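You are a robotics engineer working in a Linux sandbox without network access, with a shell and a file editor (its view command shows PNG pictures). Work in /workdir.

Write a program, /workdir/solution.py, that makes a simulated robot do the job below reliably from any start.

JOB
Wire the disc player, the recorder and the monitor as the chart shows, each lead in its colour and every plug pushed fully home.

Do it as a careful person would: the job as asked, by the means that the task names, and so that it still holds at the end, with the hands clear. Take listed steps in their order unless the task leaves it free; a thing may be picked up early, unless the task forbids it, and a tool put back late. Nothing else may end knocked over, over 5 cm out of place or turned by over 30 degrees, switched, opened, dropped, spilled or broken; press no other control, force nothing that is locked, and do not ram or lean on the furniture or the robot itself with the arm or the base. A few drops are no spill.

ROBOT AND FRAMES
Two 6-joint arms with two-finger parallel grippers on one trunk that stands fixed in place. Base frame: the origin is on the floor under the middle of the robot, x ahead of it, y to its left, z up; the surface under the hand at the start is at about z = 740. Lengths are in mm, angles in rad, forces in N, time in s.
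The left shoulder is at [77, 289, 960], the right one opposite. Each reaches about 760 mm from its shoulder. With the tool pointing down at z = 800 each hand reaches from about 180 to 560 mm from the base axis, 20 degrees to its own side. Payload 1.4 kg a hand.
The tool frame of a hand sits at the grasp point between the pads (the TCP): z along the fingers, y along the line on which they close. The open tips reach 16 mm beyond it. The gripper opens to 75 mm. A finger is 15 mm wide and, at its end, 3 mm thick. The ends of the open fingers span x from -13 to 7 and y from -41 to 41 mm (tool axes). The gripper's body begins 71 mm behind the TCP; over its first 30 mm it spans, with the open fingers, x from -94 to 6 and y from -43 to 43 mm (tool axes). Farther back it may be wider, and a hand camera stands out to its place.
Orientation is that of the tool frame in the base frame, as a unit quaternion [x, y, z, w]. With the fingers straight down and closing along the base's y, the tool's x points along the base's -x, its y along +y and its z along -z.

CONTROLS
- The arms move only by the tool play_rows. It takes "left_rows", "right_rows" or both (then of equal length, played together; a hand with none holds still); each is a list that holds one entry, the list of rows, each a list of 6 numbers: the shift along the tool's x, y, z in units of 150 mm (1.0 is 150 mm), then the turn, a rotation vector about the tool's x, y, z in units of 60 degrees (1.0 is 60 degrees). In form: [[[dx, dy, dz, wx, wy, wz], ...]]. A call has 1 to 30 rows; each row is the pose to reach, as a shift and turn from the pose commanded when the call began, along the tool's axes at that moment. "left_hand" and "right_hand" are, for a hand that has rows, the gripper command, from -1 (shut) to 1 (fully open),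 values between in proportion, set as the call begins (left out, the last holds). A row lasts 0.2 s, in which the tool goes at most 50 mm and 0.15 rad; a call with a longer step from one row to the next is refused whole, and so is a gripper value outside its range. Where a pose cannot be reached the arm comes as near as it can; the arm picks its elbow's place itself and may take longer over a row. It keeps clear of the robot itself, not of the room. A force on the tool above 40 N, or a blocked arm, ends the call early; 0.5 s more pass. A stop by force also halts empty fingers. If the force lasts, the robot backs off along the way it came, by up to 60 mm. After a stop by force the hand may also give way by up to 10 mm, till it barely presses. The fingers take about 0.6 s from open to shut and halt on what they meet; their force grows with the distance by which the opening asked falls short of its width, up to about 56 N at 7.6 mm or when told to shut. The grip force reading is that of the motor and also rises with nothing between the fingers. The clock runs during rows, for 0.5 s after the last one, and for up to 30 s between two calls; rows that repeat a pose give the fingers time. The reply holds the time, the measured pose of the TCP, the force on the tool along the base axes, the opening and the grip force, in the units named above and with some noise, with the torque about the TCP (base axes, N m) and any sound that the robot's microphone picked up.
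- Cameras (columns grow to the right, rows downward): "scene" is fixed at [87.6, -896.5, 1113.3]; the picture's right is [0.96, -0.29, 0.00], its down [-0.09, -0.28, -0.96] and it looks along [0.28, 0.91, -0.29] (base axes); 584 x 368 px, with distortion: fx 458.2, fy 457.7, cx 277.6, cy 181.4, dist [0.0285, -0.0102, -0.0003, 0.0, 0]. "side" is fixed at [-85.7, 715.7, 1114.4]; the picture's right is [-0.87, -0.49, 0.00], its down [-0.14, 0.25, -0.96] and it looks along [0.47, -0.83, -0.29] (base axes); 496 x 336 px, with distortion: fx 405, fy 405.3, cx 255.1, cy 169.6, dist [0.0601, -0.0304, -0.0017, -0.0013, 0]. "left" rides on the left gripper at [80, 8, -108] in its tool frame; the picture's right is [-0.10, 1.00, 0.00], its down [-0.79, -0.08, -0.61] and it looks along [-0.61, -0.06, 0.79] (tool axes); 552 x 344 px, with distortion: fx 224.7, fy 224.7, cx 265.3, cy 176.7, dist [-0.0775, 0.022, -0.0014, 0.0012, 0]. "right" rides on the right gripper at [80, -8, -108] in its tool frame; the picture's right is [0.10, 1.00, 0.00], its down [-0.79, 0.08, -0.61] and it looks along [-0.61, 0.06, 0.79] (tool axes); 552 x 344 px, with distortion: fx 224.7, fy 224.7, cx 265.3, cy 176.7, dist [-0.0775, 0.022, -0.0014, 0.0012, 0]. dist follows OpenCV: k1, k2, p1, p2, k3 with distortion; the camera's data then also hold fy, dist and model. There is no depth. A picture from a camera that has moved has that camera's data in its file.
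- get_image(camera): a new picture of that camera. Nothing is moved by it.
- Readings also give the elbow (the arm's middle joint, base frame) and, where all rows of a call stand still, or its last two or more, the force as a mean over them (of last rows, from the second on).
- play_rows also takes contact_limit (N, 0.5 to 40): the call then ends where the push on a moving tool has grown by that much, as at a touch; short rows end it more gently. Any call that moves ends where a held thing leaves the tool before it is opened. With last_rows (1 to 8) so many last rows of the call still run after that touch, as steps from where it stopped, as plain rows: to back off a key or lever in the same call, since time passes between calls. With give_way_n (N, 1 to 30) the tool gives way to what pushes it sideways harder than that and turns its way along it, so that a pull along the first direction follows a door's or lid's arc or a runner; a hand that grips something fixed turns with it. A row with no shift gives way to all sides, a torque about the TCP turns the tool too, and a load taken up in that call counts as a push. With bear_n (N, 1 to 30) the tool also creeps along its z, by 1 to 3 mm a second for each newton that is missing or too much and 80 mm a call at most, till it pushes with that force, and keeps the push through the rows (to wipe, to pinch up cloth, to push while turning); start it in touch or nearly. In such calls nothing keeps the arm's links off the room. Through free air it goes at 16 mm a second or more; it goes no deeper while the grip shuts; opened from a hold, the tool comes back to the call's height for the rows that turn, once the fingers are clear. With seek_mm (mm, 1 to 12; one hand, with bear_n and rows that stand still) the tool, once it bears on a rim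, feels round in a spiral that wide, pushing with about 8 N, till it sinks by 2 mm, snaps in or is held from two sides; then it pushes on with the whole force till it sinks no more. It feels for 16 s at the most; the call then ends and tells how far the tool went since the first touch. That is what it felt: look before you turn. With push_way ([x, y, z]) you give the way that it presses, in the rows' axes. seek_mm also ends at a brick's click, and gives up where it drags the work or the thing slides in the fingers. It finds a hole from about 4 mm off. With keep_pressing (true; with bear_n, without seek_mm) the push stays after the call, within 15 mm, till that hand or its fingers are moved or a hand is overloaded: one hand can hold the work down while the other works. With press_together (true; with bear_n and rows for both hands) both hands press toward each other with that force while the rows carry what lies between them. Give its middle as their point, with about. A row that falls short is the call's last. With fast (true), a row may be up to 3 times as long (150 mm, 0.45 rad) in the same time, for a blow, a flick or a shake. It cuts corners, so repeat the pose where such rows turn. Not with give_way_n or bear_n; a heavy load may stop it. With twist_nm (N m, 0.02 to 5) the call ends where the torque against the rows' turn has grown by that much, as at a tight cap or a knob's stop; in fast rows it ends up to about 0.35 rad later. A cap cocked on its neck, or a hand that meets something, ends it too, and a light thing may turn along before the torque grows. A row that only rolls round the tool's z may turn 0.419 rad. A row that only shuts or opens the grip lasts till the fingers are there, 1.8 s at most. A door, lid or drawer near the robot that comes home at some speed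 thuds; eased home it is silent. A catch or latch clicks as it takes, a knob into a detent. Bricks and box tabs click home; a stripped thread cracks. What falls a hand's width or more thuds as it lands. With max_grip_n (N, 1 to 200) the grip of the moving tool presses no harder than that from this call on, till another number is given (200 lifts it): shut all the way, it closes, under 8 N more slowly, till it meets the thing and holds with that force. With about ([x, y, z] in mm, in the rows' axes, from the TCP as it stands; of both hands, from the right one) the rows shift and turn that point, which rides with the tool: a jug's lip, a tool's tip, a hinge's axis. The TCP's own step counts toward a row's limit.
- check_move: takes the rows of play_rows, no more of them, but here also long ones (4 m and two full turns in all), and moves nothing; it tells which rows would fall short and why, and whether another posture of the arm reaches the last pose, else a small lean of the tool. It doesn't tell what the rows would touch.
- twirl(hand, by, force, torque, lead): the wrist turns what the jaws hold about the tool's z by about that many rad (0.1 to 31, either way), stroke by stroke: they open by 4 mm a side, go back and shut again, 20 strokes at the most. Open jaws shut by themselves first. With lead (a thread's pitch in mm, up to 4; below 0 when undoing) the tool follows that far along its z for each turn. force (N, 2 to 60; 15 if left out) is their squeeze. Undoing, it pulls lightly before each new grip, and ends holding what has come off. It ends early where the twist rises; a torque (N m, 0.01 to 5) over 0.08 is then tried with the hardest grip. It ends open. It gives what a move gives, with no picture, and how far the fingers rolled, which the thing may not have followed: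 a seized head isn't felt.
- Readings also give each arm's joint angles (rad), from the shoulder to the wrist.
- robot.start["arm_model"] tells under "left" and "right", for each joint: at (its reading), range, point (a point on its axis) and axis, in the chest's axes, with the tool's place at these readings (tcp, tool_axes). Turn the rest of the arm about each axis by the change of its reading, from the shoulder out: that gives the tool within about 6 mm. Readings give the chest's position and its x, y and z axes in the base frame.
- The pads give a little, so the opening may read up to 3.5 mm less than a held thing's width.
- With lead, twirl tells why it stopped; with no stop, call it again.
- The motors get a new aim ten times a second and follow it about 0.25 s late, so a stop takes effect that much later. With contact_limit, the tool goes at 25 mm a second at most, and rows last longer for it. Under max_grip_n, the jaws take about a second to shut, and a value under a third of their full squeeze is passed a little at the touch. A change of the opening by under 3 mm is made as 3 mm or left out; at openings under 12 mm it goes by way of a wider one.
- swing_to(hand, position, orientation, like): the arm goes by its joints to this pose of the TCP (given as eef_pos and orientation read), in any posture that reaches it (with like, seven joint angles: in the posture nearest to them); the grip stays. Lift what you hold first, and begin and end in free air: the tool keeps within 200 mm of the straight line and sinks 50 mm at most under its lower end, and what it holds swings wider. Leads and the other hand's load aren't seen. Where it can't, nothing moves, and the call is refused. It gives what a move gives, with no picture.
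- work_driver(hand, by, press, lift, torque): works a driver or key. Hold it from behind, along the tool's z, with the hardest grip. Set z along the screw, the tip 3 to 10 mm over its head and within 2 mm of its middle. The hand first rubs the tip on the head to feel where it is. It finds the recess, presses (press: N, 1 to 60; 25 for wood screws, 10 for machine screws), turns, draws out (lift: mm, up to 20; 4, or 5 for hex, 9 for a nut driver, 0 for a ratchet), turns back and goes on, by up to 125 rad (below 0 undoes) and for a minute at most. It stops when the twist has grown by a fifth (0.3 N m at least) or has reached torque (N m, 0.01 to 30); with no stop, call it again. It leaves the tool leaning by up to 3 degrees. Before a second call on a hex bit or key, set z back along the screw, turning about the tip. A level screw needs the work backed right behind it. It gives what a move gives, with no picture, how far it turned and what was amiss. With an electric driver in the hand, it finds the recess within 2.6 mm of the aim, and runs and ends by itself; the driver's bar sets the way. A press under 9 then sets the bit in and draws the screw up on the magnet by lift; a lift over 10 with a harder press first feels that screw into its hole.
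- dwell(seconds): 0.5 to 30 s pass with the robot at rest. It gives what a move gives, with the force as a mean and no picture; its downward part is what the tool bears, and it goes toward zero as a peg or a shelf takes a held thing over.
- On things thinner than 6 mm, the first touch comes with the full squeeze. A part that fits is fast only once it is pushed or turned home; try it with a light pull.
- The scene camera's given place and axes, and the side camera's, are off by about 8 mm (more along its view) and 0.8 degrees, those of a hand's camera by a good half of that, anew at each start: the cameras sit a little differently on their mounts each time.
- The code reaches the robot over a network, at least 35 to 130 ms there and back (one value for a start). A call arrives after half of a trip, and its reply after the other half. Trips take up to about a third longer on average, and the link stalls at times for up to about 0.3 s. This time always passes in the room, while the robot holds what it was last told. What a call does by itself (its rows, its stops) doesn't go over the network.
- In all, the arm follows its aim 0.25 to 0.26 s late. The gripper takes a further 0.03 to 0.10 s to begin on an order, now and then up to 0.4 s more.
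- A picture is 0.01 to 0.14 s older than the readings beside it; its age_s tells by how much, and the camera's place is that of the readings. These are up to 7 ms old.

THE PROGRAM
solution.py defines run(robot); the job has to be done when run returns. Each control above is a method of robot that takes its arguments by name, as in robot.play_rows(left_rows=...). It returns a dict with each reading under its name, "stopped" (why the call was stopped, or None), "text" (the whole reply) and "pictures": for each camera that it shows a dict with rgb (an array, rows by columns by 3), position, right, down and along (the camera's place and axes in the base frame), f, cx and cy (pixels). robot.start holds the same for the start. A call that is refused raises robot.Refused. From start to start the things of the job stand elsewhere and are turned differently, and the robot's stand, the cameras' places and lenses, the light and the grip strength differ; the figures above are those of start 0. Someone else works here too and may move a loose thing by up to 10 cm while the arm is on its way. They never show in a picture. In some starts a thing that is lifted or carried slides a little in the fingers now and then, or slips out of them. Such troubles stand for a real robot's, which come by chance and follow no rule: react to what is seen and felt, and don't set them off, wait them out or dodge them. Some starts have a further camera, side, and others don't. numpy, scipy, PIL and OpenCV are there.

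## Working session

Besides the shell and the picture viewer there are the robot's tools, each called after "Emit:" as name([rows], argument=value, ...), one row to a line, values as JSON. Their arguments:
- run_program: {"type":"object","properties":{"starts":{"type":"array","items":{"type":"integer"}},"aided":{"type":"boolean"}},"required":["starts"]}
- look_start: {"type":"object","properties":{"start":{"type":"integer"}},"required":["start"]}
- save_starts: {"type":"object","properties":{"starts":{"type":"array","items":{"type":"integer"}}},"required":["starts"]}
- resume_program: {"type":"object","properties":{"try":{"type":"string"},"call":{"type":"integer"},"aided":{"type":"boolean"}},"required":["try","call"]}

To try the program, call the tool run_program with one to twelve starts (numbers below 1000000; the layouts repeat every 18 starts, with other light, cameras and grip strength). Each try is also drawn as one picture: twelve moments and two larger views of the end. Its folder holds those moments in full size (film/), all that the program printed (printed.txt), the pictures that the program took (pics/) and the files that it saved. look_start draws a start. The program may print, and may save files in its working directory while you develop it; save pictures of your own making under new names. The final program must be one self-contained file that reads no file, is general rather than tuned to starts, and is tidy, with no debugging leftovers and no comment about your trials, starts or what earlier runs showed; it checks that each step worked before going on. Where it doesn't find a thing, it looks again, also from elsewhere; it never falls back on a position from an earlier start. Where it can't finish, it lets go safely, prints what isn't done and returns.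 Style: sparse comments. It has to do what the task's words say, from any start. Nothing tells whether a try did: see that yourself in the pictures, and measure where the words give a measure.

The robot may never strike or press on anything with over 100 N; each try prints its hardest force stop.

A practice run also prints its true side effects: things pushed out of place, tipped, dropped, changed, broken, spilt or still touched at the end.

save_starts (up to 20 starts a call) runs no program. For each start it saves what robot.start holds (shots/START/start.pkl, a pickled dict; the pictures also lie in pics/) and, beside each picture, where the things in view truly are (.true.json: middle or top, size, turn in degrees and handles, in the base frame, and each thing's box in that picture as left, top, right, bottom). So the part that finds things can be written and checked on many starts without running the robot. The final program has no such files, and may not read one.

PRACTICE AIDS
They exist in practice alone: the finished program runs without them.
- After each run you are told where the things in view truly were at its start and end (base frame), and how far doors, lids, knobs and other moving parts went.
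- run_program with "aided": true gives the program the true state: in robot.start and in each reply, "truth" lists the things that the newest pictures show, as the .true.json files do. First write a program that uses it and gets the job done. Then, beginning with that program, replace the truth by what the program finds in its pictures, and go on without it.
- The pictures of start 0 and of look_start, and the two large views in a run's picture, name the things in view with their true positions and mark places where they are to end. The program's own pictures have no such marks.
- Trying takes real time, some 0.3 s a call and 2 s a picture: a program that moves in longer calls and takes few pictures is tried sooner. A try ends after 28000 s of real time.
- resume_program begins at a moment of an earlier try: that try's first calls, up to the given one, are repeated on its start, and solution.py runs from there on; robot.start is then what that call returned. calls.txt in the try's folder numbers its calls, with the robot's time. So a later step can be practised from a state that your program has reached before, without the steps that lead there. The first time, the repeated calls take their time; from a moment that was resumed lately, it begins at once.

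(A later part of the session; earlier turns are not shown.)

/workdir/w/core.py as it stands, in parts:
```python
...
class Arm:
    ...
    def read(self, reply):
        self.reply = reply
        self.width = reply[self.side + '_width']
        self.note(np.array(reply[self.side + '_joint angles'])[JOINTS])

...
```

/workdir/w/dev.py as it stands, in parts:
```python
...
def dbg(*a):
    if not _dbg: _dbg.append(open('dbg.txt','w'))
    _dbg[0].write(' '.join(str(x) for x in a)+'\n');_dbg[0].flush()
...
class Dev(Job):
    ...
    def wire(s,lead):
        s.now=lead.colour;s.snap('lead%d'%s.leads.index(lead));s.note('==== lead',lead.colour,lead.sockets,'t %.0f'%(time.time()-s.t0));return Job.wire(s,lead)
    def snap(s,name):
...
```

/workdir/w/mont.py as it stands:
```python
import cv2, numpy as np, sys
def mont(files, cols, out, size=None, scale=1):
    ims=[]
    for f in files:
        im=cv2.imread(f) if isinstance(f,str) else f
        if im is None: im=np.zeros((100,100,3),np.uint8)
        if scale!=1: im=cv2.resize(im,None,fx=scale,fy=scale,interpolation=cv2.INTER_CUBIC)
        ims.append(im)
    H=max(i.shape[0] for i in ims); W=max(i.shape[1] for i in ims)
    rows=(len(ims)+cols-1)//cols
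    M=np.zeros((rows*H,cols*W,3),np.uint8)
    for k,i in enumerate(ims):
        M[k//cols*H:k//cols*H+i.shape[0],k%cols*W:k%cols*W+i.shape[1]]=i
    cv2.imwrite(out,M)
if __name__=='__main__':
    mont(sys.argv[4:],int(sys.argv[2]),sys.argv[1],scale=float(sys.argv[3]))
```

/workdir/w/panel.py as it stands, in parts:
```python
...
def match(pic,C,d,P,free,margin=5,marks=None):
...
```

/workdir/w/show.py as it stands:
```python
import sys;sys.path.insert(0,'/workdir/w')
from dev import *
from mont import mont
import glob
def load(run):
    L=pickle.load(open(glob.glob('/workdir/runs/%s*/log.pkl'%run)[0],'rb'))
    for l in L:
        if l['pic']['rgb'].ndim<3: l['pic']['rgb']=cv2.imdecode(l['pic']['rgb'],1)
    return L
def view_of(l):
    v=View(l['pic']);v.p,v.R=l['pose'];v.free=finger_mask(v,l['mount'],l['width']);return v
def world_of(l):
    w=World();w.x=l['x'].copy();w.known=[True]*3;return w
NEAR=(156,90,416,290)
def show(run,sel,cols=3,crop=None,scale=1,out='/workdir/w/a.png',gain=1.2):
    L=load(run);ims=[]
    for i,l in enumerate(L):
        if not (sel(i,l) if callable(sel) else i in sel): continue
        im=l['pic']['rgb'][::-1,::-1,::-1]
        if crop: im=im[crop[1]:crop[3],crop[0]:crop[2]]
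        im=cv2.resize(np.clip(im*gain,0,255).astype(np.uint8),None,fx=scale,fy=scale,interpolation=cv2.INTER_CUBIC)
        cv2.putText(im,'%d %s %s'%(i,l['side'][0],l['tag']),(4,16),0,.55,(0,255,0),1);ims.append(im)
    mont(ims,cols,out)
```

```bash
cd /workdir; for k in 1 2 3 4; do echo "#### $k"; grep -E "RESULT|TEXT.*stopped|==== lead|END|next" runs/013_start$k/dbg.txt | cut -c1-150 | sed 's/==== lead//'; cat runs/013_start$k/printed.txt; done
```

```text
#### 1
[26 #11]  red ((0, 'RIGHT OUT'), (1, 'RIGHT IN')) t 59
[28 #12] next <red 405 167 -5° w2.68> (0, 'RIGHT OUT') left True
[55 #22] RESULT (0, 'RIGHT OUT') heard force 10.5 stall 9.0 end [14.8  0.   0.3] slid -0.0
[60 #24] next <red 401 84 -14° w1.95> (1, 'RIGHT IN') left True
[86 #33] RESULT (1, 'RIGHT IN') heard force 10.5 stall 7.6 end [13.   0.1  0.5] slid -0.7
[89 #34]  white ((1, 'AUDIO OUT'), (2, 'AUDIO IN')) t 169
[94 #36] next <white 375 -246 -15° w1.07> (1, 'AUDIO OUT') right True
[120 #46] RESULT (1, 'AUDIO OUT') silent force 9.0 stall 9.2 end [14.7 -0.1  0.1] slid -0.4
[127 #49] next <white 360 -321 -38° w0.67> (2, 'AUDIO IN') right True
[155 #58] RESULT (2, 'AUDIO IN') heard force 13.5 stall 11.1 end [17.5  0.3 -0.9] slid 0.3
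[158 #59]  white ((0, 'LEFT OUT'), (1, 'LEFT IN')) t 295
[160 #60] next <white 367 18 -25° w2.20> (0, 'LEFT OUT') left True
[182 #68] RESULT (0, 'LEFT OUT') silent force 6.0 stall -25.8 end [-26.3 -48.2  -3.6] slid -0.6
[187 #70] next <white 321 -13 -56° w1.81> (1, 'LEFT IN') left True
[217 #79] RESULT (1, 'LEFT IN') heard force 16.5 stall 8.6 end [15.5  0.   0.2] slid -0.1
[220 #80]  yellow ((0, 'VIDEO OUT'), (1, 'VIDEO IN')) t 502
[222 #81] next <yellow 308 282 8° w2.43> (0, 'VIDEO OUT') left True
[251 #90] RESULT (0, 'VIDEO OUT') heard force 15.0 stall 8.0 end [14.   0.2  0.5] slid -0.3
[256 #92] next <yellow 361 167 -27° w2.36> (1, 'VIDEO IN') left True
[285 #101] RESULT (1, 'VIDEO IN') heard force 15.0 stall 8.6 end [15.4  0.   0.2] slid -1.1
[288 #102]  black ((1, 'ANT OUT'), (2, 'ANT IN')) t 671
[291 #103] next <black 341 -176 -31° w2.58> (2, 'ANT IN') right True
[320 #112] RESULT (2, 'ANT IN') heard force 15.0 stall 2.4 end [ 8.9  0.3 -0.4] slid -0.4
[325 #114] next <black 364 -166 52° w2.57> (1, 'ANT OUT') right True
[354 #123] RESULT (1, 'ANT OUT') heard force 15.0 stall 4.3 end [10.1  0.4  0.2] slid -0.4
[357 #124]  yellow ((1, 'VIDEO OUT'), (2, 'VIDEO IN')) t 816
[359 #125] next <yellow 342 -391 16° w1.73> (1, 'VIDEO OUT') right True
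[390 #134] RESULT (1, 'VIDEO OUT') heard force 18.0 stall 5.1 end [11.9 -0.1  0.2] slid -0.6
[395 #136] next <yellow 317 -324 -56° w1.33> (2, 'VIDEO IN') right True
[424 #145] RESULT (2, 'VIDEO IN') heard force 15.0 stall 10.2 end [17.2  0.6  0.8] slid 1.0
END t 1002 calls 437
#### 2
[26 #11]  red ((0, 'RIGHT OUT'), (1, 'RIGHT IN')) t 70
[28 #12] next <red 458 233 -4° w1.63> (0, 'RIGHT OUT') left True
[58 #21] RESULT (0, 'RIGHT OUT') silent force 16.5 stall 5.6 end [31.1 -9.1  1.7] slid 3.6
[63 #23] next <red 455 153 -26° w2.57> (1, 'RIGHT IN') left True
[89 #32] RESULT (1, 'RIGHT IN') silent force 10.5 stall 8.0 end [13.7 -0.   0.2] slid 0.0
[92 #33]  white ((1, 'AUDIO OUT'), (2, 'AUDIO IN')) t 185
[95 #34] next <white 328 -43 4° w2.27> (1, 'AUDIO OUT') right True
[116 #42] RESULT (1, 'AUDIO OUT') silent force 6.0 stall 1.4 end [ 1.4 -0.2  0.4] slid -0.1
[121 #44] next <white 376 -169 -46° w2.34> (2, 'AUDIO IN') right True
[148 #53] RESULT (2, 'AUDIO IN') silent force 12.0 stall 8.7 end [15.   0.4 -0.4] slid 0.5
[151 #54]  white ((0, 'LEFT OUT'), (1, 'LEFT IN')) t 300
[153 #55] next <white 545 -98 -178° w1.73> (0, 'LEFT OUT') left True
   TEXT 160 stopped in row 19 (left hand): the force on the tool passed its limit at 40 N (the readings are from after the stop); the commanded pose i
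[162 #57] next <white 546 -60 -171° w1.73> (0, 'LEFT OUT') left True
[171 #59] next <white 459 43 4° w1.73> (0, 'LEFT OUT') left True
[184 #63] next <white 460 43 4° w1.73> (0, 'LEFT OUT') left True
[197 #67] next <white 461 43 4° w1.73> (0, 'LEFT OUT') left True
[210 #71] next <white 461 43 3° w1.73> (0, 'LEFT OUT') left True
[220 #74]  yellow ((0, 'VIDEO OUT'), (1, 'VIDEO IN')) t 429
[224 #76] next <yellow 467 356 23° w1.38> (1, 'VIDEO IN') left True
[237 #81] next <yellow 463 355 19° w1.38> (1, 'VIDEO IN') left True
[250 #86] next <yellow 464 355 19° w1.38> (1, 'VIDEO IN') left True
[263 #91] next <yellow 464 355 18° w1.38> (1, 'VIDEO IN') left True
[276 #96] next <yellow 465 355 19° w1.38> (1, 'VIDEO IN') left True
[289 #101] next <yellow 464 355 19° w1.38> (1, 'VIDEO IN') left True
[298 #104]  black ((1, 'ANT OUT'), (2, 'ANT IN')) t 555
[300 #105] next <black 377 24 -23° w2.58> (2, 'ANT IN') right True
[332 #114] RESULT (2, 'ANT IN') heard force 18.0 stall -0.8 end [7.6 0.1 3.3] slid -0.8
[337 #116] next <black 395 24 77° w1.52> (1, 'ANT OUT') right True
[368 #125] RESULT (1, 'ANT OUT') silent force 18.0 stall 3.7 end [ 38.8 -11.3   2.5] slid 7.7
[371 #126]  yellow ((1, 'VIDEO OUT'), (2, 'VIDEO IN')) t 727
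[375 #128] next <yellow 483 -245 16° w1.24> (2, 'VIDEO IN') right True
[405 #138] RESULT (2, 'VIDEO IN') heard force 15.0 stall 10.0 end [16.5  0.3  3.4] slid 0.4
[412 #141] next <yellow 460 -167 22° w2.06> (1, 'VIDEO OUT') right True
   TEXT 442 stopped in row 2 (right hand): the arm was blocked; the commanded pose is now the measured one ['stopped in row 2 (right hand): the arm wa
   TEXT 443 stopped in row 7 (right hand): the arm was blocked; the commanded pose is now the measured one ['stopped in row 7 (right hand): the arm wa
   TEXT 444 stopped in row 7 (right hand): the arm was blocked; the commanded pose is now the measured one ['stopped in row 7 (right hand): the arm wa
[448 #150] RESULT (1, 'VIDEO OUT') silent force 25.5 stall 21.8 end [38.1 -8.6 14.9] slid -7.9
END t 960 calls 462
#### 3
[26 #11]  red ((0, 'RIGHT OUT'), (1, 'RIGHT IN')) t 66
[28 #12] next <red 337 37 -34° w3.19> (1, 'RIGHT IN') left True
[55 #21] RESULT (1, 'RIGHT IN') heard force 12.0 stall 7.7 end [13.1 -0.1  0.7] slid -1.3
[60 #23] next <red 415 118 25° w2.73> (0, 'RIGHT OUT') left True
[86 #32] RESULT (0, 'RIGHT OUT') heard force 10.5 stall 9.6 end [14.8 -0.1  0.6] slid 0.2
[89 #33]  white ((1, 'AUDIO OUT'), (2, 'AUDIO IN')) t 185
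[94 #35] next <white 442 -202 -16° w1.25> (1, 'AUDIO OUT') right True
[126 #44] RESULT (1, 'AUDIO OUT') heard force 19.5 stall 7.5 end [14.2 -0.2  0.1] slid -0.5
[133 #47] next <white 421 -276 -28° w0.89> (2, 'AUDIO IN') right True
[157 #56] RESULT (2, 'AUDIO IN') silent force 7.5 stall 7.2 end [11.3  0.3 -0.9] slid 0.7
[160 #57]  white ((0, 'LEFT OUT'), (1, 'LEFT IN')) t 316
[162 #58] next <white 420 49 -6° w2.05> (0, 'LEFT OUT') left True
[183 #66] RESULT (0, 'LEFT OUT') silent force 6.0 stall -0.9 end [ -4.  -67.4   8.8] slid -1.6
[188 #68] next <white 403 5 -53° w1.92> (1, 'LEFT IN') left True
[209 #76] RESULT (1, 'LEFT IN') silent force 6.0 stall -18.7 end [-20.3   4.3 -10.2] slid -1.4
[212 #77]  yellow ((0, 'VIDEO OUT'), (1, 'VIDEO IN')) t 473
[214 #78] next <yellow 439 242 -11° w1.44> (1, 'VIDEO IN') left True
[235 #86] RESULT (1, 'VIDEO IN') silent force 6.0 stall 1.3 end [-1.2 31.3 -2.6] slid -1.8
[240 #88] next <yellow 445 306 28° w1.95> (0, 'VIDEO OUT') left True
[261 #96] RESULT (0, 'VIDEO OUT') silent force 6.0 stall -39.6 end [-41.7   0.2  -9.5] slid -2.2
[264 #97]  black ((1, 'ANT OUT'), (2, 'ANT IN')) t 640
[266 #98] next <black 352 -149 -29° w2.45> (2, 'ANT IN') right True
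[295 #107] RESULT (2, 'ANT IN') silent force 15.0 stall 2.5 end [ 8.5  0.3 -0.1] slid 1.0
[300 #109] next <black 387 -117 51° w2.20> (1, 'ANT OUT') right True
[324 #118] RESULT (1, 'ANT OUT') silent force 7.5 stall 48.7 end [108.1 -21.2  17.8] slid -0.8
[327 #119]  yellow ((1, 'VIDEO OUT'), (2, 'VIDEO IN')) t 809
[329 #120] next <yellow 356 -351 3° w1.82> (1, 'VIDEO OUT') right True
[350 #128] RESULT (1, 'VIDEO OUT') silent force 6.0 stall -55.4 end [-57.5   2.5 -12.8] slid -1.9
[355 #130] next <yellow 342 -276 -57° w1.53> (2, 'VIDEO IN') right True
[376 #138] RESULT (2, 'VIDEO IN') silent force 6.0 stall -1.6 end [-8.6 -0.4 -1.6] slid -1.1
END t 1014 calls 389
#### 4
[26 #11]  red ((0, 'RIGHT OUT'), (1, 'RIGHT IN')) t 68
[28 #12] next <red 358 283 26° w2.63> (0, 'RIGHT OUT') left True
[60 #23] RESULT (0, 'RIGHT OUT') silent force 16.5 stall 6.5 end [ 50.1 -10.4   3.9] slid 8.4
[65 #25] next <red 420 189 -31° w2.67> (1, 'RIGHT IN') left True
[92 #34] RESULT (1, 'RIGHT IN') heard force 12.0 stall 7.7 end [14.1  0.   0.4] slid -1.0
[95 #35]  white ((1, 'AUDIO OUT'), (2, 'AUDIO IN')) t 197
[101 #37] next <white 335 -74 -18° w1.01> (1, 'AUDIO OUT') left True
[130 #46] RESULT (1, 'AUDIO OUT') heard force 15.0 stall 7.2 end [13.5  0.   0.1] slid -0.5
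[136 #48] next <white 321 -151 -71° w0.59> (2, 'AUDIO IN') right True
[164 #57] RESULT (2, 'AUDIO IN') heard force 13.5 stall 5.7 end [11.8  0.3 -0.2] slid 0.3
[167 #58]  white ((0, 'LEFT OUT'), (1, 'LEFT IN')) t 342
[170 #59] next <white 342 88 -6° w1.28> (0, 'LEFT OUT') left True
[199 #68] RESULT (0, 'LEFT OUT') silent force 15.0 stall 33.4 end [61.5 -9.6 11.4] slid -3.7
[204 #70] next <white 309 103 -111° w1.16> (1, 'LEFT IN') left True
   TEXT 234 stopped in row 2 (left hand): the arm was blocked; the commanded pose is now the measured one ['stopped in row 2 (left hand): the arm was 
   TEXT 235 stopped in row 7 (left hand): the arm was blocked; the commanded pose is now the measured one ['stopped in row 7 (left hand): the arm was 
   TEXT 236 stopped in row 8 (left hand): the arm was blocked; the commanded pose is now the measured one ['stopped in row 8 (left hand): the arm was 
[239 #79] RESULT (1, 'LEFT IN') silent force 25.5 stall 9.2 end [9.7 0.1 1.8] slid -3.9
[242 #80]  yellow ((0, 'VIDEO OUT'), (1, 'VIDEO IN')) t 520
[244 #81] next <yellow 354 347 11° w2.33> (1, 'VIDEO IN') left True
   TEXT 250 stopped in row 3 (left hand): the force on the tool passed its limit at 40 N (the readings are from after the stop); the commanded pose is
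[272 #91] RESULT (1, 'VIDEO IN') heard force 12.0 stall 8.3 end [13.6  0.2  0.1] slid -0.5
[277 #93] next <yellow 349 425 72° w1.92> (0, 'VIDEO OUT') left True
[307 #102] RESULT (0, 'VIDEO OUT') silent force 16.5 stall 55.0 end [88.1 -8.8 14.1] slid -4.5
[310 #103]  black ((1, 'ANT OUT'), (2, 'ANT IN')) t 676
[312 #104] next <black 432 49 -29° w2.05> (2, 'ANT IN') right True
[329 #109] next <black 432 52 -29° w2.05> (2, 'ANT IN') right True
[346 #114] next <black 434 57 -27° w2.05> (2, 'ANT IN') right True
[363 #119] next <black 435 58 -27° w2.05> (2, 'ANT IN') right True
[396 #129] RESULT (2, 'ANT IN') heard force 16.5 stall -1.1 end [ 6.2  0.1 -0.5] slid -1.2
[401 #131] next <black 409 13 46° w1.53> (1, 'ANT OUT') right True
[435 #142] RESULT (1, 'ANT OUT') heard force 18.0 stall -1.6 end [6.3 0.1 0.1] slid -1.3
[438 #143]  yellow ((1, 'VIDEO OUT'), (2, 'VIDEO IN')) t 926
[440 #144] next <yellow 374 -224 -11° w2.16> (1, 'VIDEO OUT') right True
[471 #154] RESULT (1, 'VIDEO OUT') heard force 16.5 stall 3.2 end [12.2 -0.3  0.5] slid -0.4
[476 #156] next <yellow 339 -135 -57° w2.03> (2, 'VIDEO IN') right True
[507 #165] RESULT (2, 'VIDEO IN') heard force 18.0 stall 6.5 end [12.7  1.2  0.4] slid 0.7
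END t 1170 calls 521
```

```bash
cd /workdir; sed -n '/\[158 /,/\[187 /p' runs/013_start1/dbg.txt | cut -c1-160; echo; sed -n '/\[151 /,/\[237 /p' runs/013_start2/dbg.txt | cut -c1-200; cd w; python -c "
from show import *
show('013_start1',[36,60,63,64,65,67,70,80,135],3,None,1.1)
show('013_start2',[55,56,60,61,62,76,77,78,79],3,None,1.1,'b.png')"
```

```text
[158 #59] ==== lead white ((0, 'LEFT OUT'), (1, 'LEFT IN')) t 295
[160 #60] refind [<white 328 -53 -30° w0.70>, <white 367 18 -25° w0.42>] [1 0]
[160 #60] next <white 367 18 -25° w2.20> (0, 'LEFT OUT') left True
[163 #61] seen [<white 374 14 -28° w0.22>]
[165 #62] seen [<white 382 9 -25° w0.17>, <white 370 16 -30° w0.19>]
[168 #63] held [ 0.4  0.  11.7] 11.8
[169 #63]    move left [368.8 213.5 834.8] err [ 10.1 -41.7   1.4]
[171 #64]    move left [411.2 212.5 796.6] err [ -2.8 -39.5   6.9]
[172 #65] offset [-27.4 -45.7   6.1]
[173 #65]    move left [426.8 212.4 796.2] err [-16.9 -39.1   0.3]
[174 #66] offset [-26.4 -45.9  -1.7]
[175 #66]    move left [431.4 212.6 796.2] err [-21.1 -40.   -1.6]
[176 #66] push 0.0 -26.5 [3.0, -9.0, 0.9]
[177 #66] push 2.0 -26.8 [1.7, -9.7, -0.2]
[178 #66] push 4.0 -26.5 [-1.1, -9.1, -0.9]
[179 #66] push 6.0 -26.4 [-4.2, -9.6, 0.3]
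[180 #67]     seen [-25.8 -45.8  -3.9] slid -0.6
[182 #68] RESULT (0, 'LEFT OUT') silent force 6.0 stall -25.8 end [-26.3 -48.2  -3.6] slid -0.6
[187 #70] refind [<white 321 -13 -56° w0.72>, <white 410 160 0° w0.55>, <white 446 -220 -179° w0.16>] [0]

[151 #54] ==== lead white ((0, 'LEFT OUT'), (1, 'LEFT IN')) t 300
[153 #55] refind [<white 545 -98 -178° w0.22>, <white 439 -263 135° w0.08>] [1 0]
[153 #55] next <white 545 -98 -178° w1.73> (0, 'LEFT OUT') left True
[156 #55]    move left [549.8 -97.4 803.7] err [-67.1  61.7 -45. ]
[157 #56]    look take left 0 jump [1.5 0.7 0.3]
[157 #56] seen []
[159 #56]    move left [507.5 -25.7 816.5] err [-2.2  3.1 15.9]
   TEXT 160 stopped in row 19 (left hand): the force on the tool passed its limit at 40 N (the readings are from after the stop); the commanded pose is now the measured one ['stopped in row 19 (left h
[160 #56]    move left [290. 400. 930.] err [ 202.9 -379.4 -171.3]
[162 #57] refind [<white 463 42 4° w0.53>, <white 479 115 -2° w0.30>, <white 546 -60 -171° w0.22>, <white 486 141 -2° w0.16>, <white 448 138 -172° w0.15>, <white 403 149 157° w0.12>, <white 447 -254 1
[162 #57] next <white 546 -60 -171° w1.73> (0, 'LEFT OUT') left True
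[164 #57]    move left [550.5 -59.1 803.8] err [-50.9  23.7  -7.4]
[165 #58]    look take left 0 jump [1.4 0.3 0.3]
[165 #58] seen []
[167 #58]    move left [515.8 -43.7 874.9] err [-17.3 -11.7 -22.8]
[169 #58]    move left [290. 400. 930.] err [  6.   -3.5 -13.3]
[171 #59] refind [<white 475 113 -5° w0.39>, <white 521 141 -4° w0.36>, <white 459 43 4° w0.30>, <white 435 135 -172° w0.13>, <white 447 -255 142° w0.09>, <white 421 -179 81° w0.09>, <white 466 271 -1
[171 #59] next <white 459 43 4° w1.73> (0, 'LEFT OUT') left True
[173 #59]    move left [454.8  42.7 803.8] err [ -0.4 -18.1  28.3]
[174 #60] seen [<white 459 43 3° w0.69>]
[175 #60]    move left [454.5  42.4 772.7] err [  4.9 -21.9  23. ]
[176 #61] seen [<white 460 43 2° w0.57>]
[177 #61]    move left [454.9  43.  756.2] err [ -1.6 -18.5  14.1]
[181 #62]    move left [420.7 -19.7 865.5] err [-6.9 -9.1 22.2]
[182 #62]    move left [290. 400. 930.] err [  4.   -4.3 -14.2]
[184 #63] refind [<white 477 113 -6° w0.48>, <white 460 43 4° w0.47>, <white 521 134 -6° w0.43>, <white 436 135 -180° w0.36>, <white 523 298 17° w0.13>, <white 455 -260 -42° w0.12>, <white 420 -192 -8
[184 #63] next <white 460 43 4° w1.73> (0, 'LEFT OUT') left True
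[186 #63]    move left [455.7  42.9 804. ] err [  1.2 -18.7  28.5]
[187 #64] seen [<white 459 41 2° w0.71>]
[188 #64]    move left [454.7  40.7 773.1] err [  3.  -22.3  23.9]
[189 #65] seen [<white 459 41 1° w0.60>]
[190 #65]    move left [454.7  41.2 756.7] err [ -0.8 -19.7  15.2]
[194 #66]    move left [424.4 -15.9 851.9] err [ -6.3 -10.   20.3]
[195 #66]    move left [290. 400. 930.] err [  4.3  -3.  -14.2]
[197 #67] refind [<white 478 114 -5° w0.47>, <white 461 43 4° w0.44>, <white 520 135 -7° w0.36>, <white 459 134 -172° w0.30>, <white 455 -261 -42° w0.13>, <white 495 285 -145° w0.09>, <white 415 -179 
[197 #67] next <white 461 43 4° w1.73> (0, 'LEFT OUT') left True
[199 #67]    move left [456.5  43.  804.3] err [  1.7 -19.4  29.8]
[200 #68] seen [<white 460 41 2° w0.74>]
[201 #68]    move left [455.3  41.3 773.3] err [ -1.8 -20.   17. ]
[202 #69] seen [<white 460 42 1° w0.57>]
[203 #69]    move left [455.1  41.6 756.8] err [  2.  -21.5  17.8]
[207 #70]    move left [428.6 -23.  858. ] err [ -7.  -11.1  21.1]
[208 #70]    move left [290. 400. 930.] err [  4.2  -5.2 -13.4]
[210 #71] refind [<white 478 114 -6° w0.49>, <white 523 135 -6° w0.39>, <white 461 43 3° w0.30>, <white 435 135 169° w0.20>, <white 456 133 -172° w0.15>, <white 454 -260 -42° w0.13>, <white 523 299 18
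[210 #71] next <white 461 43 3° w1.73> (0, 'LEFT OUT') left True
[212 #71]    move left [456.8  42.8 804.4] err [  3.4 -19.3  29.7]
[213 #72] seen [<white 460 42 1° w0.71>]
[214 #72]    move left [455.6  41.7 773.5] err [  1.1 -18.8  16.4]
[215 #73] seen [<white 460 42 1° w0.57>]
[216 #73]    move left [455.6  41.8 757. ] err [  2.7 -21.3  18.2]
[220 #74]    move left [424.8 -21.9 856.7] err [ -6.6 -10.4  22.5]
SNAP lead3 call 220
[220 #74] ==== lead yellow ((0, 'VIDEO OUT'), (1, 'VIDEO IN')) t 429
[221 #74]    move left [300.  391.8 920. ] err [  4.9  -4.8 -13.2]
[222 #75] refind [<yellow 434 429 21° w0.65>] [0 1 2 3]
[223 #75]    move left [300. 450. 920.] err [  6.9  -7.3 -14.3]
[224 #76] refind [<yellow 434 429 21° w0.65>, <yellow 467 356 23° w0.55>] [0 1 2 3]
[224 #76] next <yellow 467 356 23° w1.38> (1, 'VIDEO IN') left True
[225 #76]    move left [462.3 354.3 804.6] err [ 11.9 -18.7   3.6]
[226 #77] seen [<yellow 465 356 22° w0.68>]
[227 #77]    move left [460.9 354.  773.5] err [ 14.1 -23.2   3.1]
[228 #78] seen [<yellow 464 356 22° w0.56>]
[229 #78]    move left [460.2 354.3 756.9] err [ 15.7 -25.1   4.6]
[233 #79]    move left [472.1 267.  813.8] err [  1.5 -15.9  -5.1]
[234 #79]    move left [300.  392.6 920. ] err [  5.4  -6.1 -11.1]
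[235 #80] refind [<yellow 433 430 21° w0.65>] [0 1 2 3]
[236 #80]    move left [300. 450. 920.] err [  8.6  -7.4 -11.7]
[237 #81] refind [<yellow 433 430 21° w0.65>, <yellow 463 355 19° w0.46>] [0 1 2 3]
```

View /workdir/w/a.png

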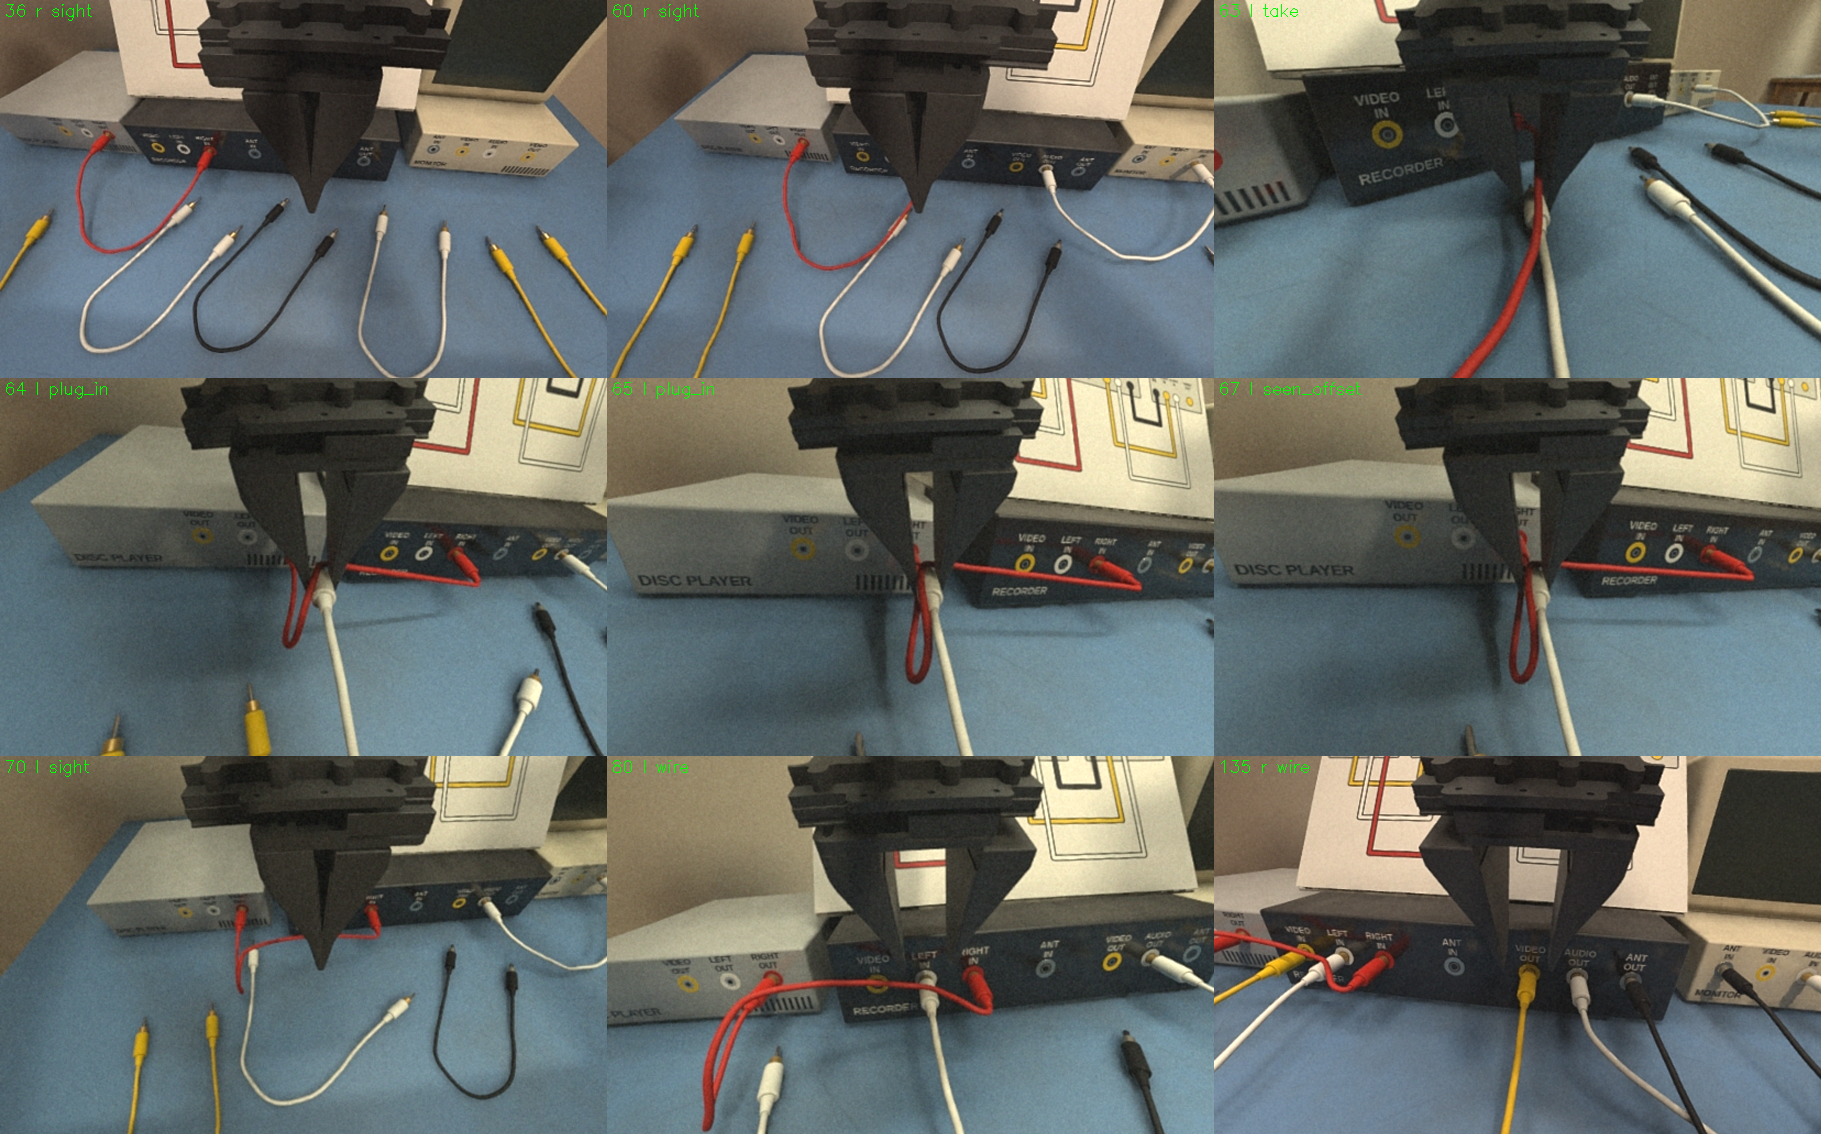

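View /workdir/w/b.png

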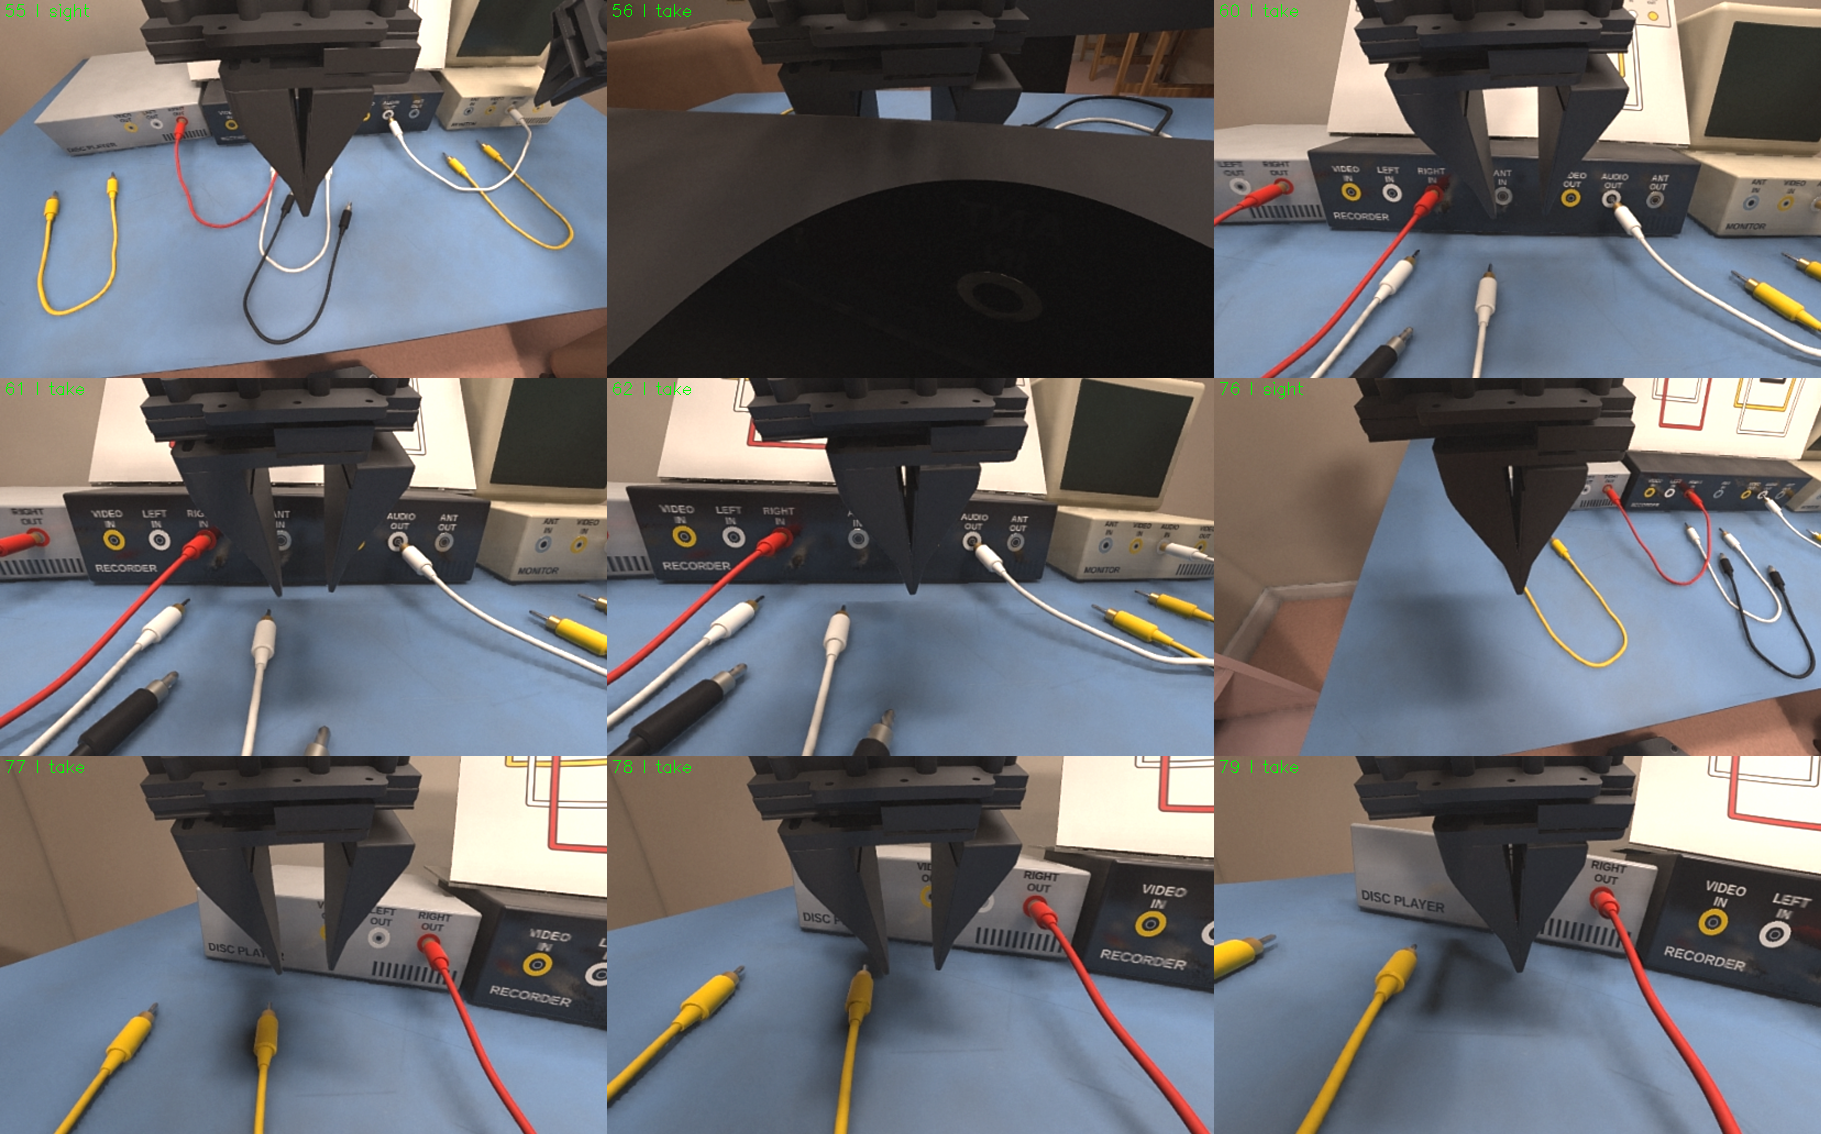

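```bash
cd /workdir/w; cat > t7.py <<'E'
from show import *
import re,sys
def pushes(run):
    L=load(run);txt=open(glob.glob('/workdir/runs/%s*/dbg.txt'%run)[0]).read().split('\n');cur=[];out=[]
    for t in txt:
        m=re.match(r'\[(\d+) #(\d+)\] push ([\d.]+) (\S+) \[(.*)\]',t)
        if m: cur.append((int(m[2]),float(m[3]),float(m[4]),*map(float,m[5].split(','))))
        m=re.match(r"\[(\d+) #(\d+)\] RESULT \((\d), '(.*)'\) (\w+)",t)
        if m: out.append((int(m[3]),m[4],m[5],int(m[2]),np.array(cur)));cur=[]
    return L,out
if __name__=='__main__':
  for run in sys.argv[1:]:
    L,P=pushes(run)
    for d,lab,heard,i,c in P:
        i0=int(c[0,0]);l=L[i0];p,R=l['tool'];s=p+R@GRIP
        def tr(l):
            T=[t for t in l['truth'] if t['name']==L[i0]['lead']+' plug']
            t=min(T,key=lambda t:np.linalg.norm(t['centre']-s))
            return (t['centre'],t['yaw']+90,t['tilt'],t['foot_top_z']) if np.linalg.norm(t['centre']-s)<80 else None
        f=-(c[:,3]-c[0,3])
        print(run,d,lab,heard,'F %.1f'%c[-1,1],'read',f[-4:],'side',c[-2,4:]-c[0,4:],'| yaw %.1f'%np.degrees(l['x'][3*d+2]),*[(t[1],t[2],t[3]) if t else None for t in (tr(L[i0]),tr(L[i0+1]),tr(L[i+1]))])
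E
python t7.py 013_start1 013_start2 013_start3 013_start4 | sed 's/013_start//; s/\.0\b//g'
```

```text
1 0 RIGHT OUT heard F 10.5 read [ 5.9  8.7 11.4 10.2] side [1.8 0.2] | yaw -1.7 (-2, 90, [778, 791]) (-2, 91, [778, 792]) (-2, 90, [778, 792])
1 1 RIGHT IN heard F 10.5 read [ 9.5  9.4 12.1 12.1] side [2.3 1.4] | yaw -0 (0, 90, [777, 793]) (-1, 90, [777, 793]) (0, 90, [777, 793])
1 1 AUDIO OUT silent F 9 read [3.7 7.5 9.6 9. ] side [ 0.1 -0.2] | yaw 0 None None None
1 2 AUDIO IN heard F 13.5 read [10.4 13.   9.8 12.2] side [ 0.  -0.3] | yaw -0.1 None None None
1 0 LEFT OUT silent F 6 read [-0.   1.3  4.1  7.2] side [-0.1 -1.8] | yaw -1.4 (-8, 88, [776, 793]) (-8, 88, [774, 790]) (1, 90, [740, 753])
1 1 LEFT IN heard F 16.5 read [11.7 14.2 16.9 16.8] side [ 2.5 -0.1] | yaw 0.2 (-1, 90, [776, 791]) (-1, 90, [777, 792]) (0, 90, [777, 792])
1 0 VIDEO OUT heard F 15 read [12.1 13.8 15.1 14.1] side [0.4 0.4] | yaw -1.6 (-2, 90, [779, 793]) (-2, 90, [778, 792]) (-2, 90, [778, 792])
1 1 VIDEO IN heard F 15 read [10.3 12.8 12.6 12.4] side [-1.5  0.3] | yaw 0.1 (0, 90, [777, 793]) (0, 90, [777, 793]) (0, 90, [777, 793])
1 2 ANT IN heard F 15 read [10.6 13.8 15.  12.6] side [0.8 0.3] | yaw 0.2 (0, 90, [778, 792]) (-1, 89, [778, 792]) (-1, 90, [778, 792])
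1 1 ANT OUT heard F 15 read [12.  15.  15.9 15.4] side [-1.   1.9] | yaw 0.1 (0, 90, [776, 792]) (0, 89, [777, 793]) (0, 90, [777, 793])
1 1 VIDEO OUT heard F 18 read [13.2 15.8 16.4 17.2] side [0.1 1.3] | yaw 0.1 (0, 90, [779, 792]) (0, 90, [779, 792]) (0, 90, [778, 792])
1 2 VIDEO IN heard F 15 read [11.5 12.  13.6 14.9] side [ 0.7 -0.5] | yaw 0.1 (-1, 89, [776, 792]) (-1, 89, [778, 793]) (-1, 89, [777, 793])
2 0 RIGHT OUT silent F 16.5 read [12.  12.2 14.5 13.9] side [1.2 0.1] | yaw 0.7 (0, 90, [778, 792]) (0, 90, [778, 792]) (3, 91, [778, 792])
2 1 RIGHT IN silent F 10.5 read [ 6.7  9.4  9.  10.1] side [-0.3  1.6] | yaw 0.5 (0, 90, [775, 791]) (0, 91, [776, 793]) (0, 91, [776, 793])
2 1 AUDIO OUT silent F 6 read [-0.   2.6  3.9  3.9] side [ 0.9 -0.2] | yaw 0.7 None None None
2 2 AUDIO IN silent F 12 read [ 8.8  9.7 11.6 13.3] side [-0.7 -0.9] | yaw 0.3 None None None
2 2 ANT IN heard F 18 read [12.6 15.6 14.  18.5] side [-0.5  1.5] | yaw 0.5 (0, 88, [774, 791]) (1, 88, [775, 793]) (0, 89, [777, 794])
2 1 ANT OUT silent F 18 read [12.7 14.3 16.6 13. ] side [-0.1  0. ] | yaw -0.5 (-1, 86, [778, 797]) (0, 85, [777, 797]) (1, 89, [777, 793])
2 2 VIDEO IN heard F 15 read [12.4 12.2 10.9 13.7] side [-2.4  1.2] | yaw 0.5 (0, 89, [774, 789]) (0, 90, [778, 792]) (0, 90, [778, 792])
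2 1 VIDEO OUT silent F 25.5 read [ 8.5 -8.3 -6.4 -6.1] side [ 5.1 -1.3] | yaw -0.8 (-2, 90, [784, 798]) (-1, 89, [787, 802]) (18, 78, [735, 760])
3 1 RIGHT IN heard F 12 read [ 8.4 11.  13.4 13.2] side [2.2 1. ] | yaw -3 (0, 88, [776, 791]) (0, 88, [778, 793]) (0, 90, [778, 792])
3 0 RIGHT OUT heard F 10.5 read [ 8.5 10.7 13.1 11.8] side [2.4 1.5] | yaw -4 (-1, 90, [776, 792]) (-1, 90, [777, 793]) (-1, 90, [777, 793])
3 1 AUDIO OUT heard F 19.5 read [14.7 15.  17.4 16.4] side [0.  0.8] | yaw -3 None None None
3 2 AUDIO IN silent F 7.5 read [1.5 2.7 5.9 8. ] side [ 0.1 -1.4] | yaw -3.3 None None None
3 0 LEFT OUT silent F 6 read [-0.  -0.5  7.9 11.1] side [1.4 0. ] | yaw -3.8 (-8, 90, [781, 797]) (-9, 93, [784, 803]) (2, 90, [740, 753])
3 1 LEFT IN silent F 6 read [-0.   3.2  3.4  5.5] side [1.  1.1] | yaw -3 (0, 88, [771, 788]) (-1, 87, [767, 784]) (3, 90, [740, 753])
3 1 VIDEO IN silent F 6 read [-0. -0.  5. 11.] side [ 2.3 -0.5] | yaw -3 (1, 89, [773, 789]) (2, 89, [776, 791]) (-3, 88, [755, 772])
3 0 VIDEO OUT silent F 6 read [-0.   1.4  3.   6. ] side [ 0.9 -0.5] | yaw -3.8 (-1, 84, [761, 780]) (-1, 87, [768, 785]) (13, 90, [740, 753])
3 2 ANT IN silent F 15 read [12.4 13.3 12.5 13.3] side [0.7 1.2] | yaw -3.2 (0, 90, [777, 791]) (0, 89, [778, 792]) (0, 90, [778, 792])
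3 1 ANT OUT silent F 7.5 read [-0.4  0.8  1.8  3. ] side [-0.8 -0.3] | yaw -3.1 (0, 90, [779, 795]) (-3, 94, [785, 804]) None
3 1 VIDEO OUT silent F 6 read [-0.   0.9  2.5  3.4] side [-0.3 -2.6] | yaw -2.7 (4, 81, [763, 785]) (2, 87, [765, 781]) (-6, 110, [770, 802])
3 2 VIDEO IN silent F 6 read [-0.   0.4  3.1  7.9] side [-0.2 -0.6] | yaw -3.4 (-1, 88, [776, 791]) (-1, 90, [780, 794]) (2, 110, [770, 803])
4 0 RIGHT OUT silent F 16.5 read [14.1 15.4 15.7 12.2] side [-1.8 -0.6] | yaw 7 (8, 90, [777, 791]) (7, 90, [778, 792]) (11, 90, [778, 792])
4 1 RIGHT IN heard F 12 read [ 8.8 10.7 11.4  9.8] side [1.3 0.8] | yaw -1.6 (-1, 90, [776, 792]) (-1, 90, [777, 793]) (-1, 90, [777, 793])
4 1 AUDIO OUT heard F 15 read [ 9.5 10.1  9.2 11.9] side [-3.7 -0.5] | yaw -1.7 None None None
4 2 AUDIO IN heard F 13.5 read [11.6 13.7 12.1 15.8] side [ 1.7 -1.3] | yaw -4 None None None
4 0 LEFT OUT silent F 15 read [14.1 14.4 14.4 12.5] side [-0.4  0.6] | yaw 7 (6, 89, [773, 788]) (6, 89, [777, 791]) None
4 1 LEFT IN silent F 25.5 read [19.9 -3.6 -5.6 -5.4] side [-1.8 -0.7] | yaw -1.6 (-2, 85, [776, 796]) (-2, 84, [777, 798]) (0, 94, [774, 793])
4 1 VIDEO IN heard F 12 read [ 9.4 11.2  9.8 10.7] side [ 0.2 -0.1] | yaw -1.9 (-2, 90, [778, 792]) (-2, 90, [778, 792]) (-2, 90, [778, 792])
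4 0 VIDEO OUT silent F 16.5 read [13.7 14.7 13.8 13.1] side [-3.1  0.7] | yaw 7 (8, 90, [778, 794]) (6, 93, [783, 802]) None
4 2 ANT IN heard F 16.5 read [12.1 10.7 15.2 16.5] side [-0.2 -0.6] | yaw -3.8 (-4, 91, [778, 794]) (-3, 90, [776, 792]) (-3, 91, [776, 793])
4 1 ANT OUT heard F 18 read [12.5 13.  15.9 15.6] side [-0.1 -1.2] | yaw -2 (-2, 91, [778, 795]) (-1, 90, [776, 792]) (-1, 90, [777, 793])
4 1 VIDEO OUT heard F 16.5 read [14.5 14.  13.2 12.9] side [ 2.3 -0.6] | yaw -1.9 (-2, 90, [780, 794]) (-1, 90, [779, 792]) (-1, 90, [778, 792])
4 2 VIDEO IN heard F 18 read [13.9 14.2 14.4 17.8] side [ 0.9 -0.6] | yaw -4 (-4, 89, [774, 791]) (-3, 90, [777, 793]) (-3, 90, [777, 793])
```

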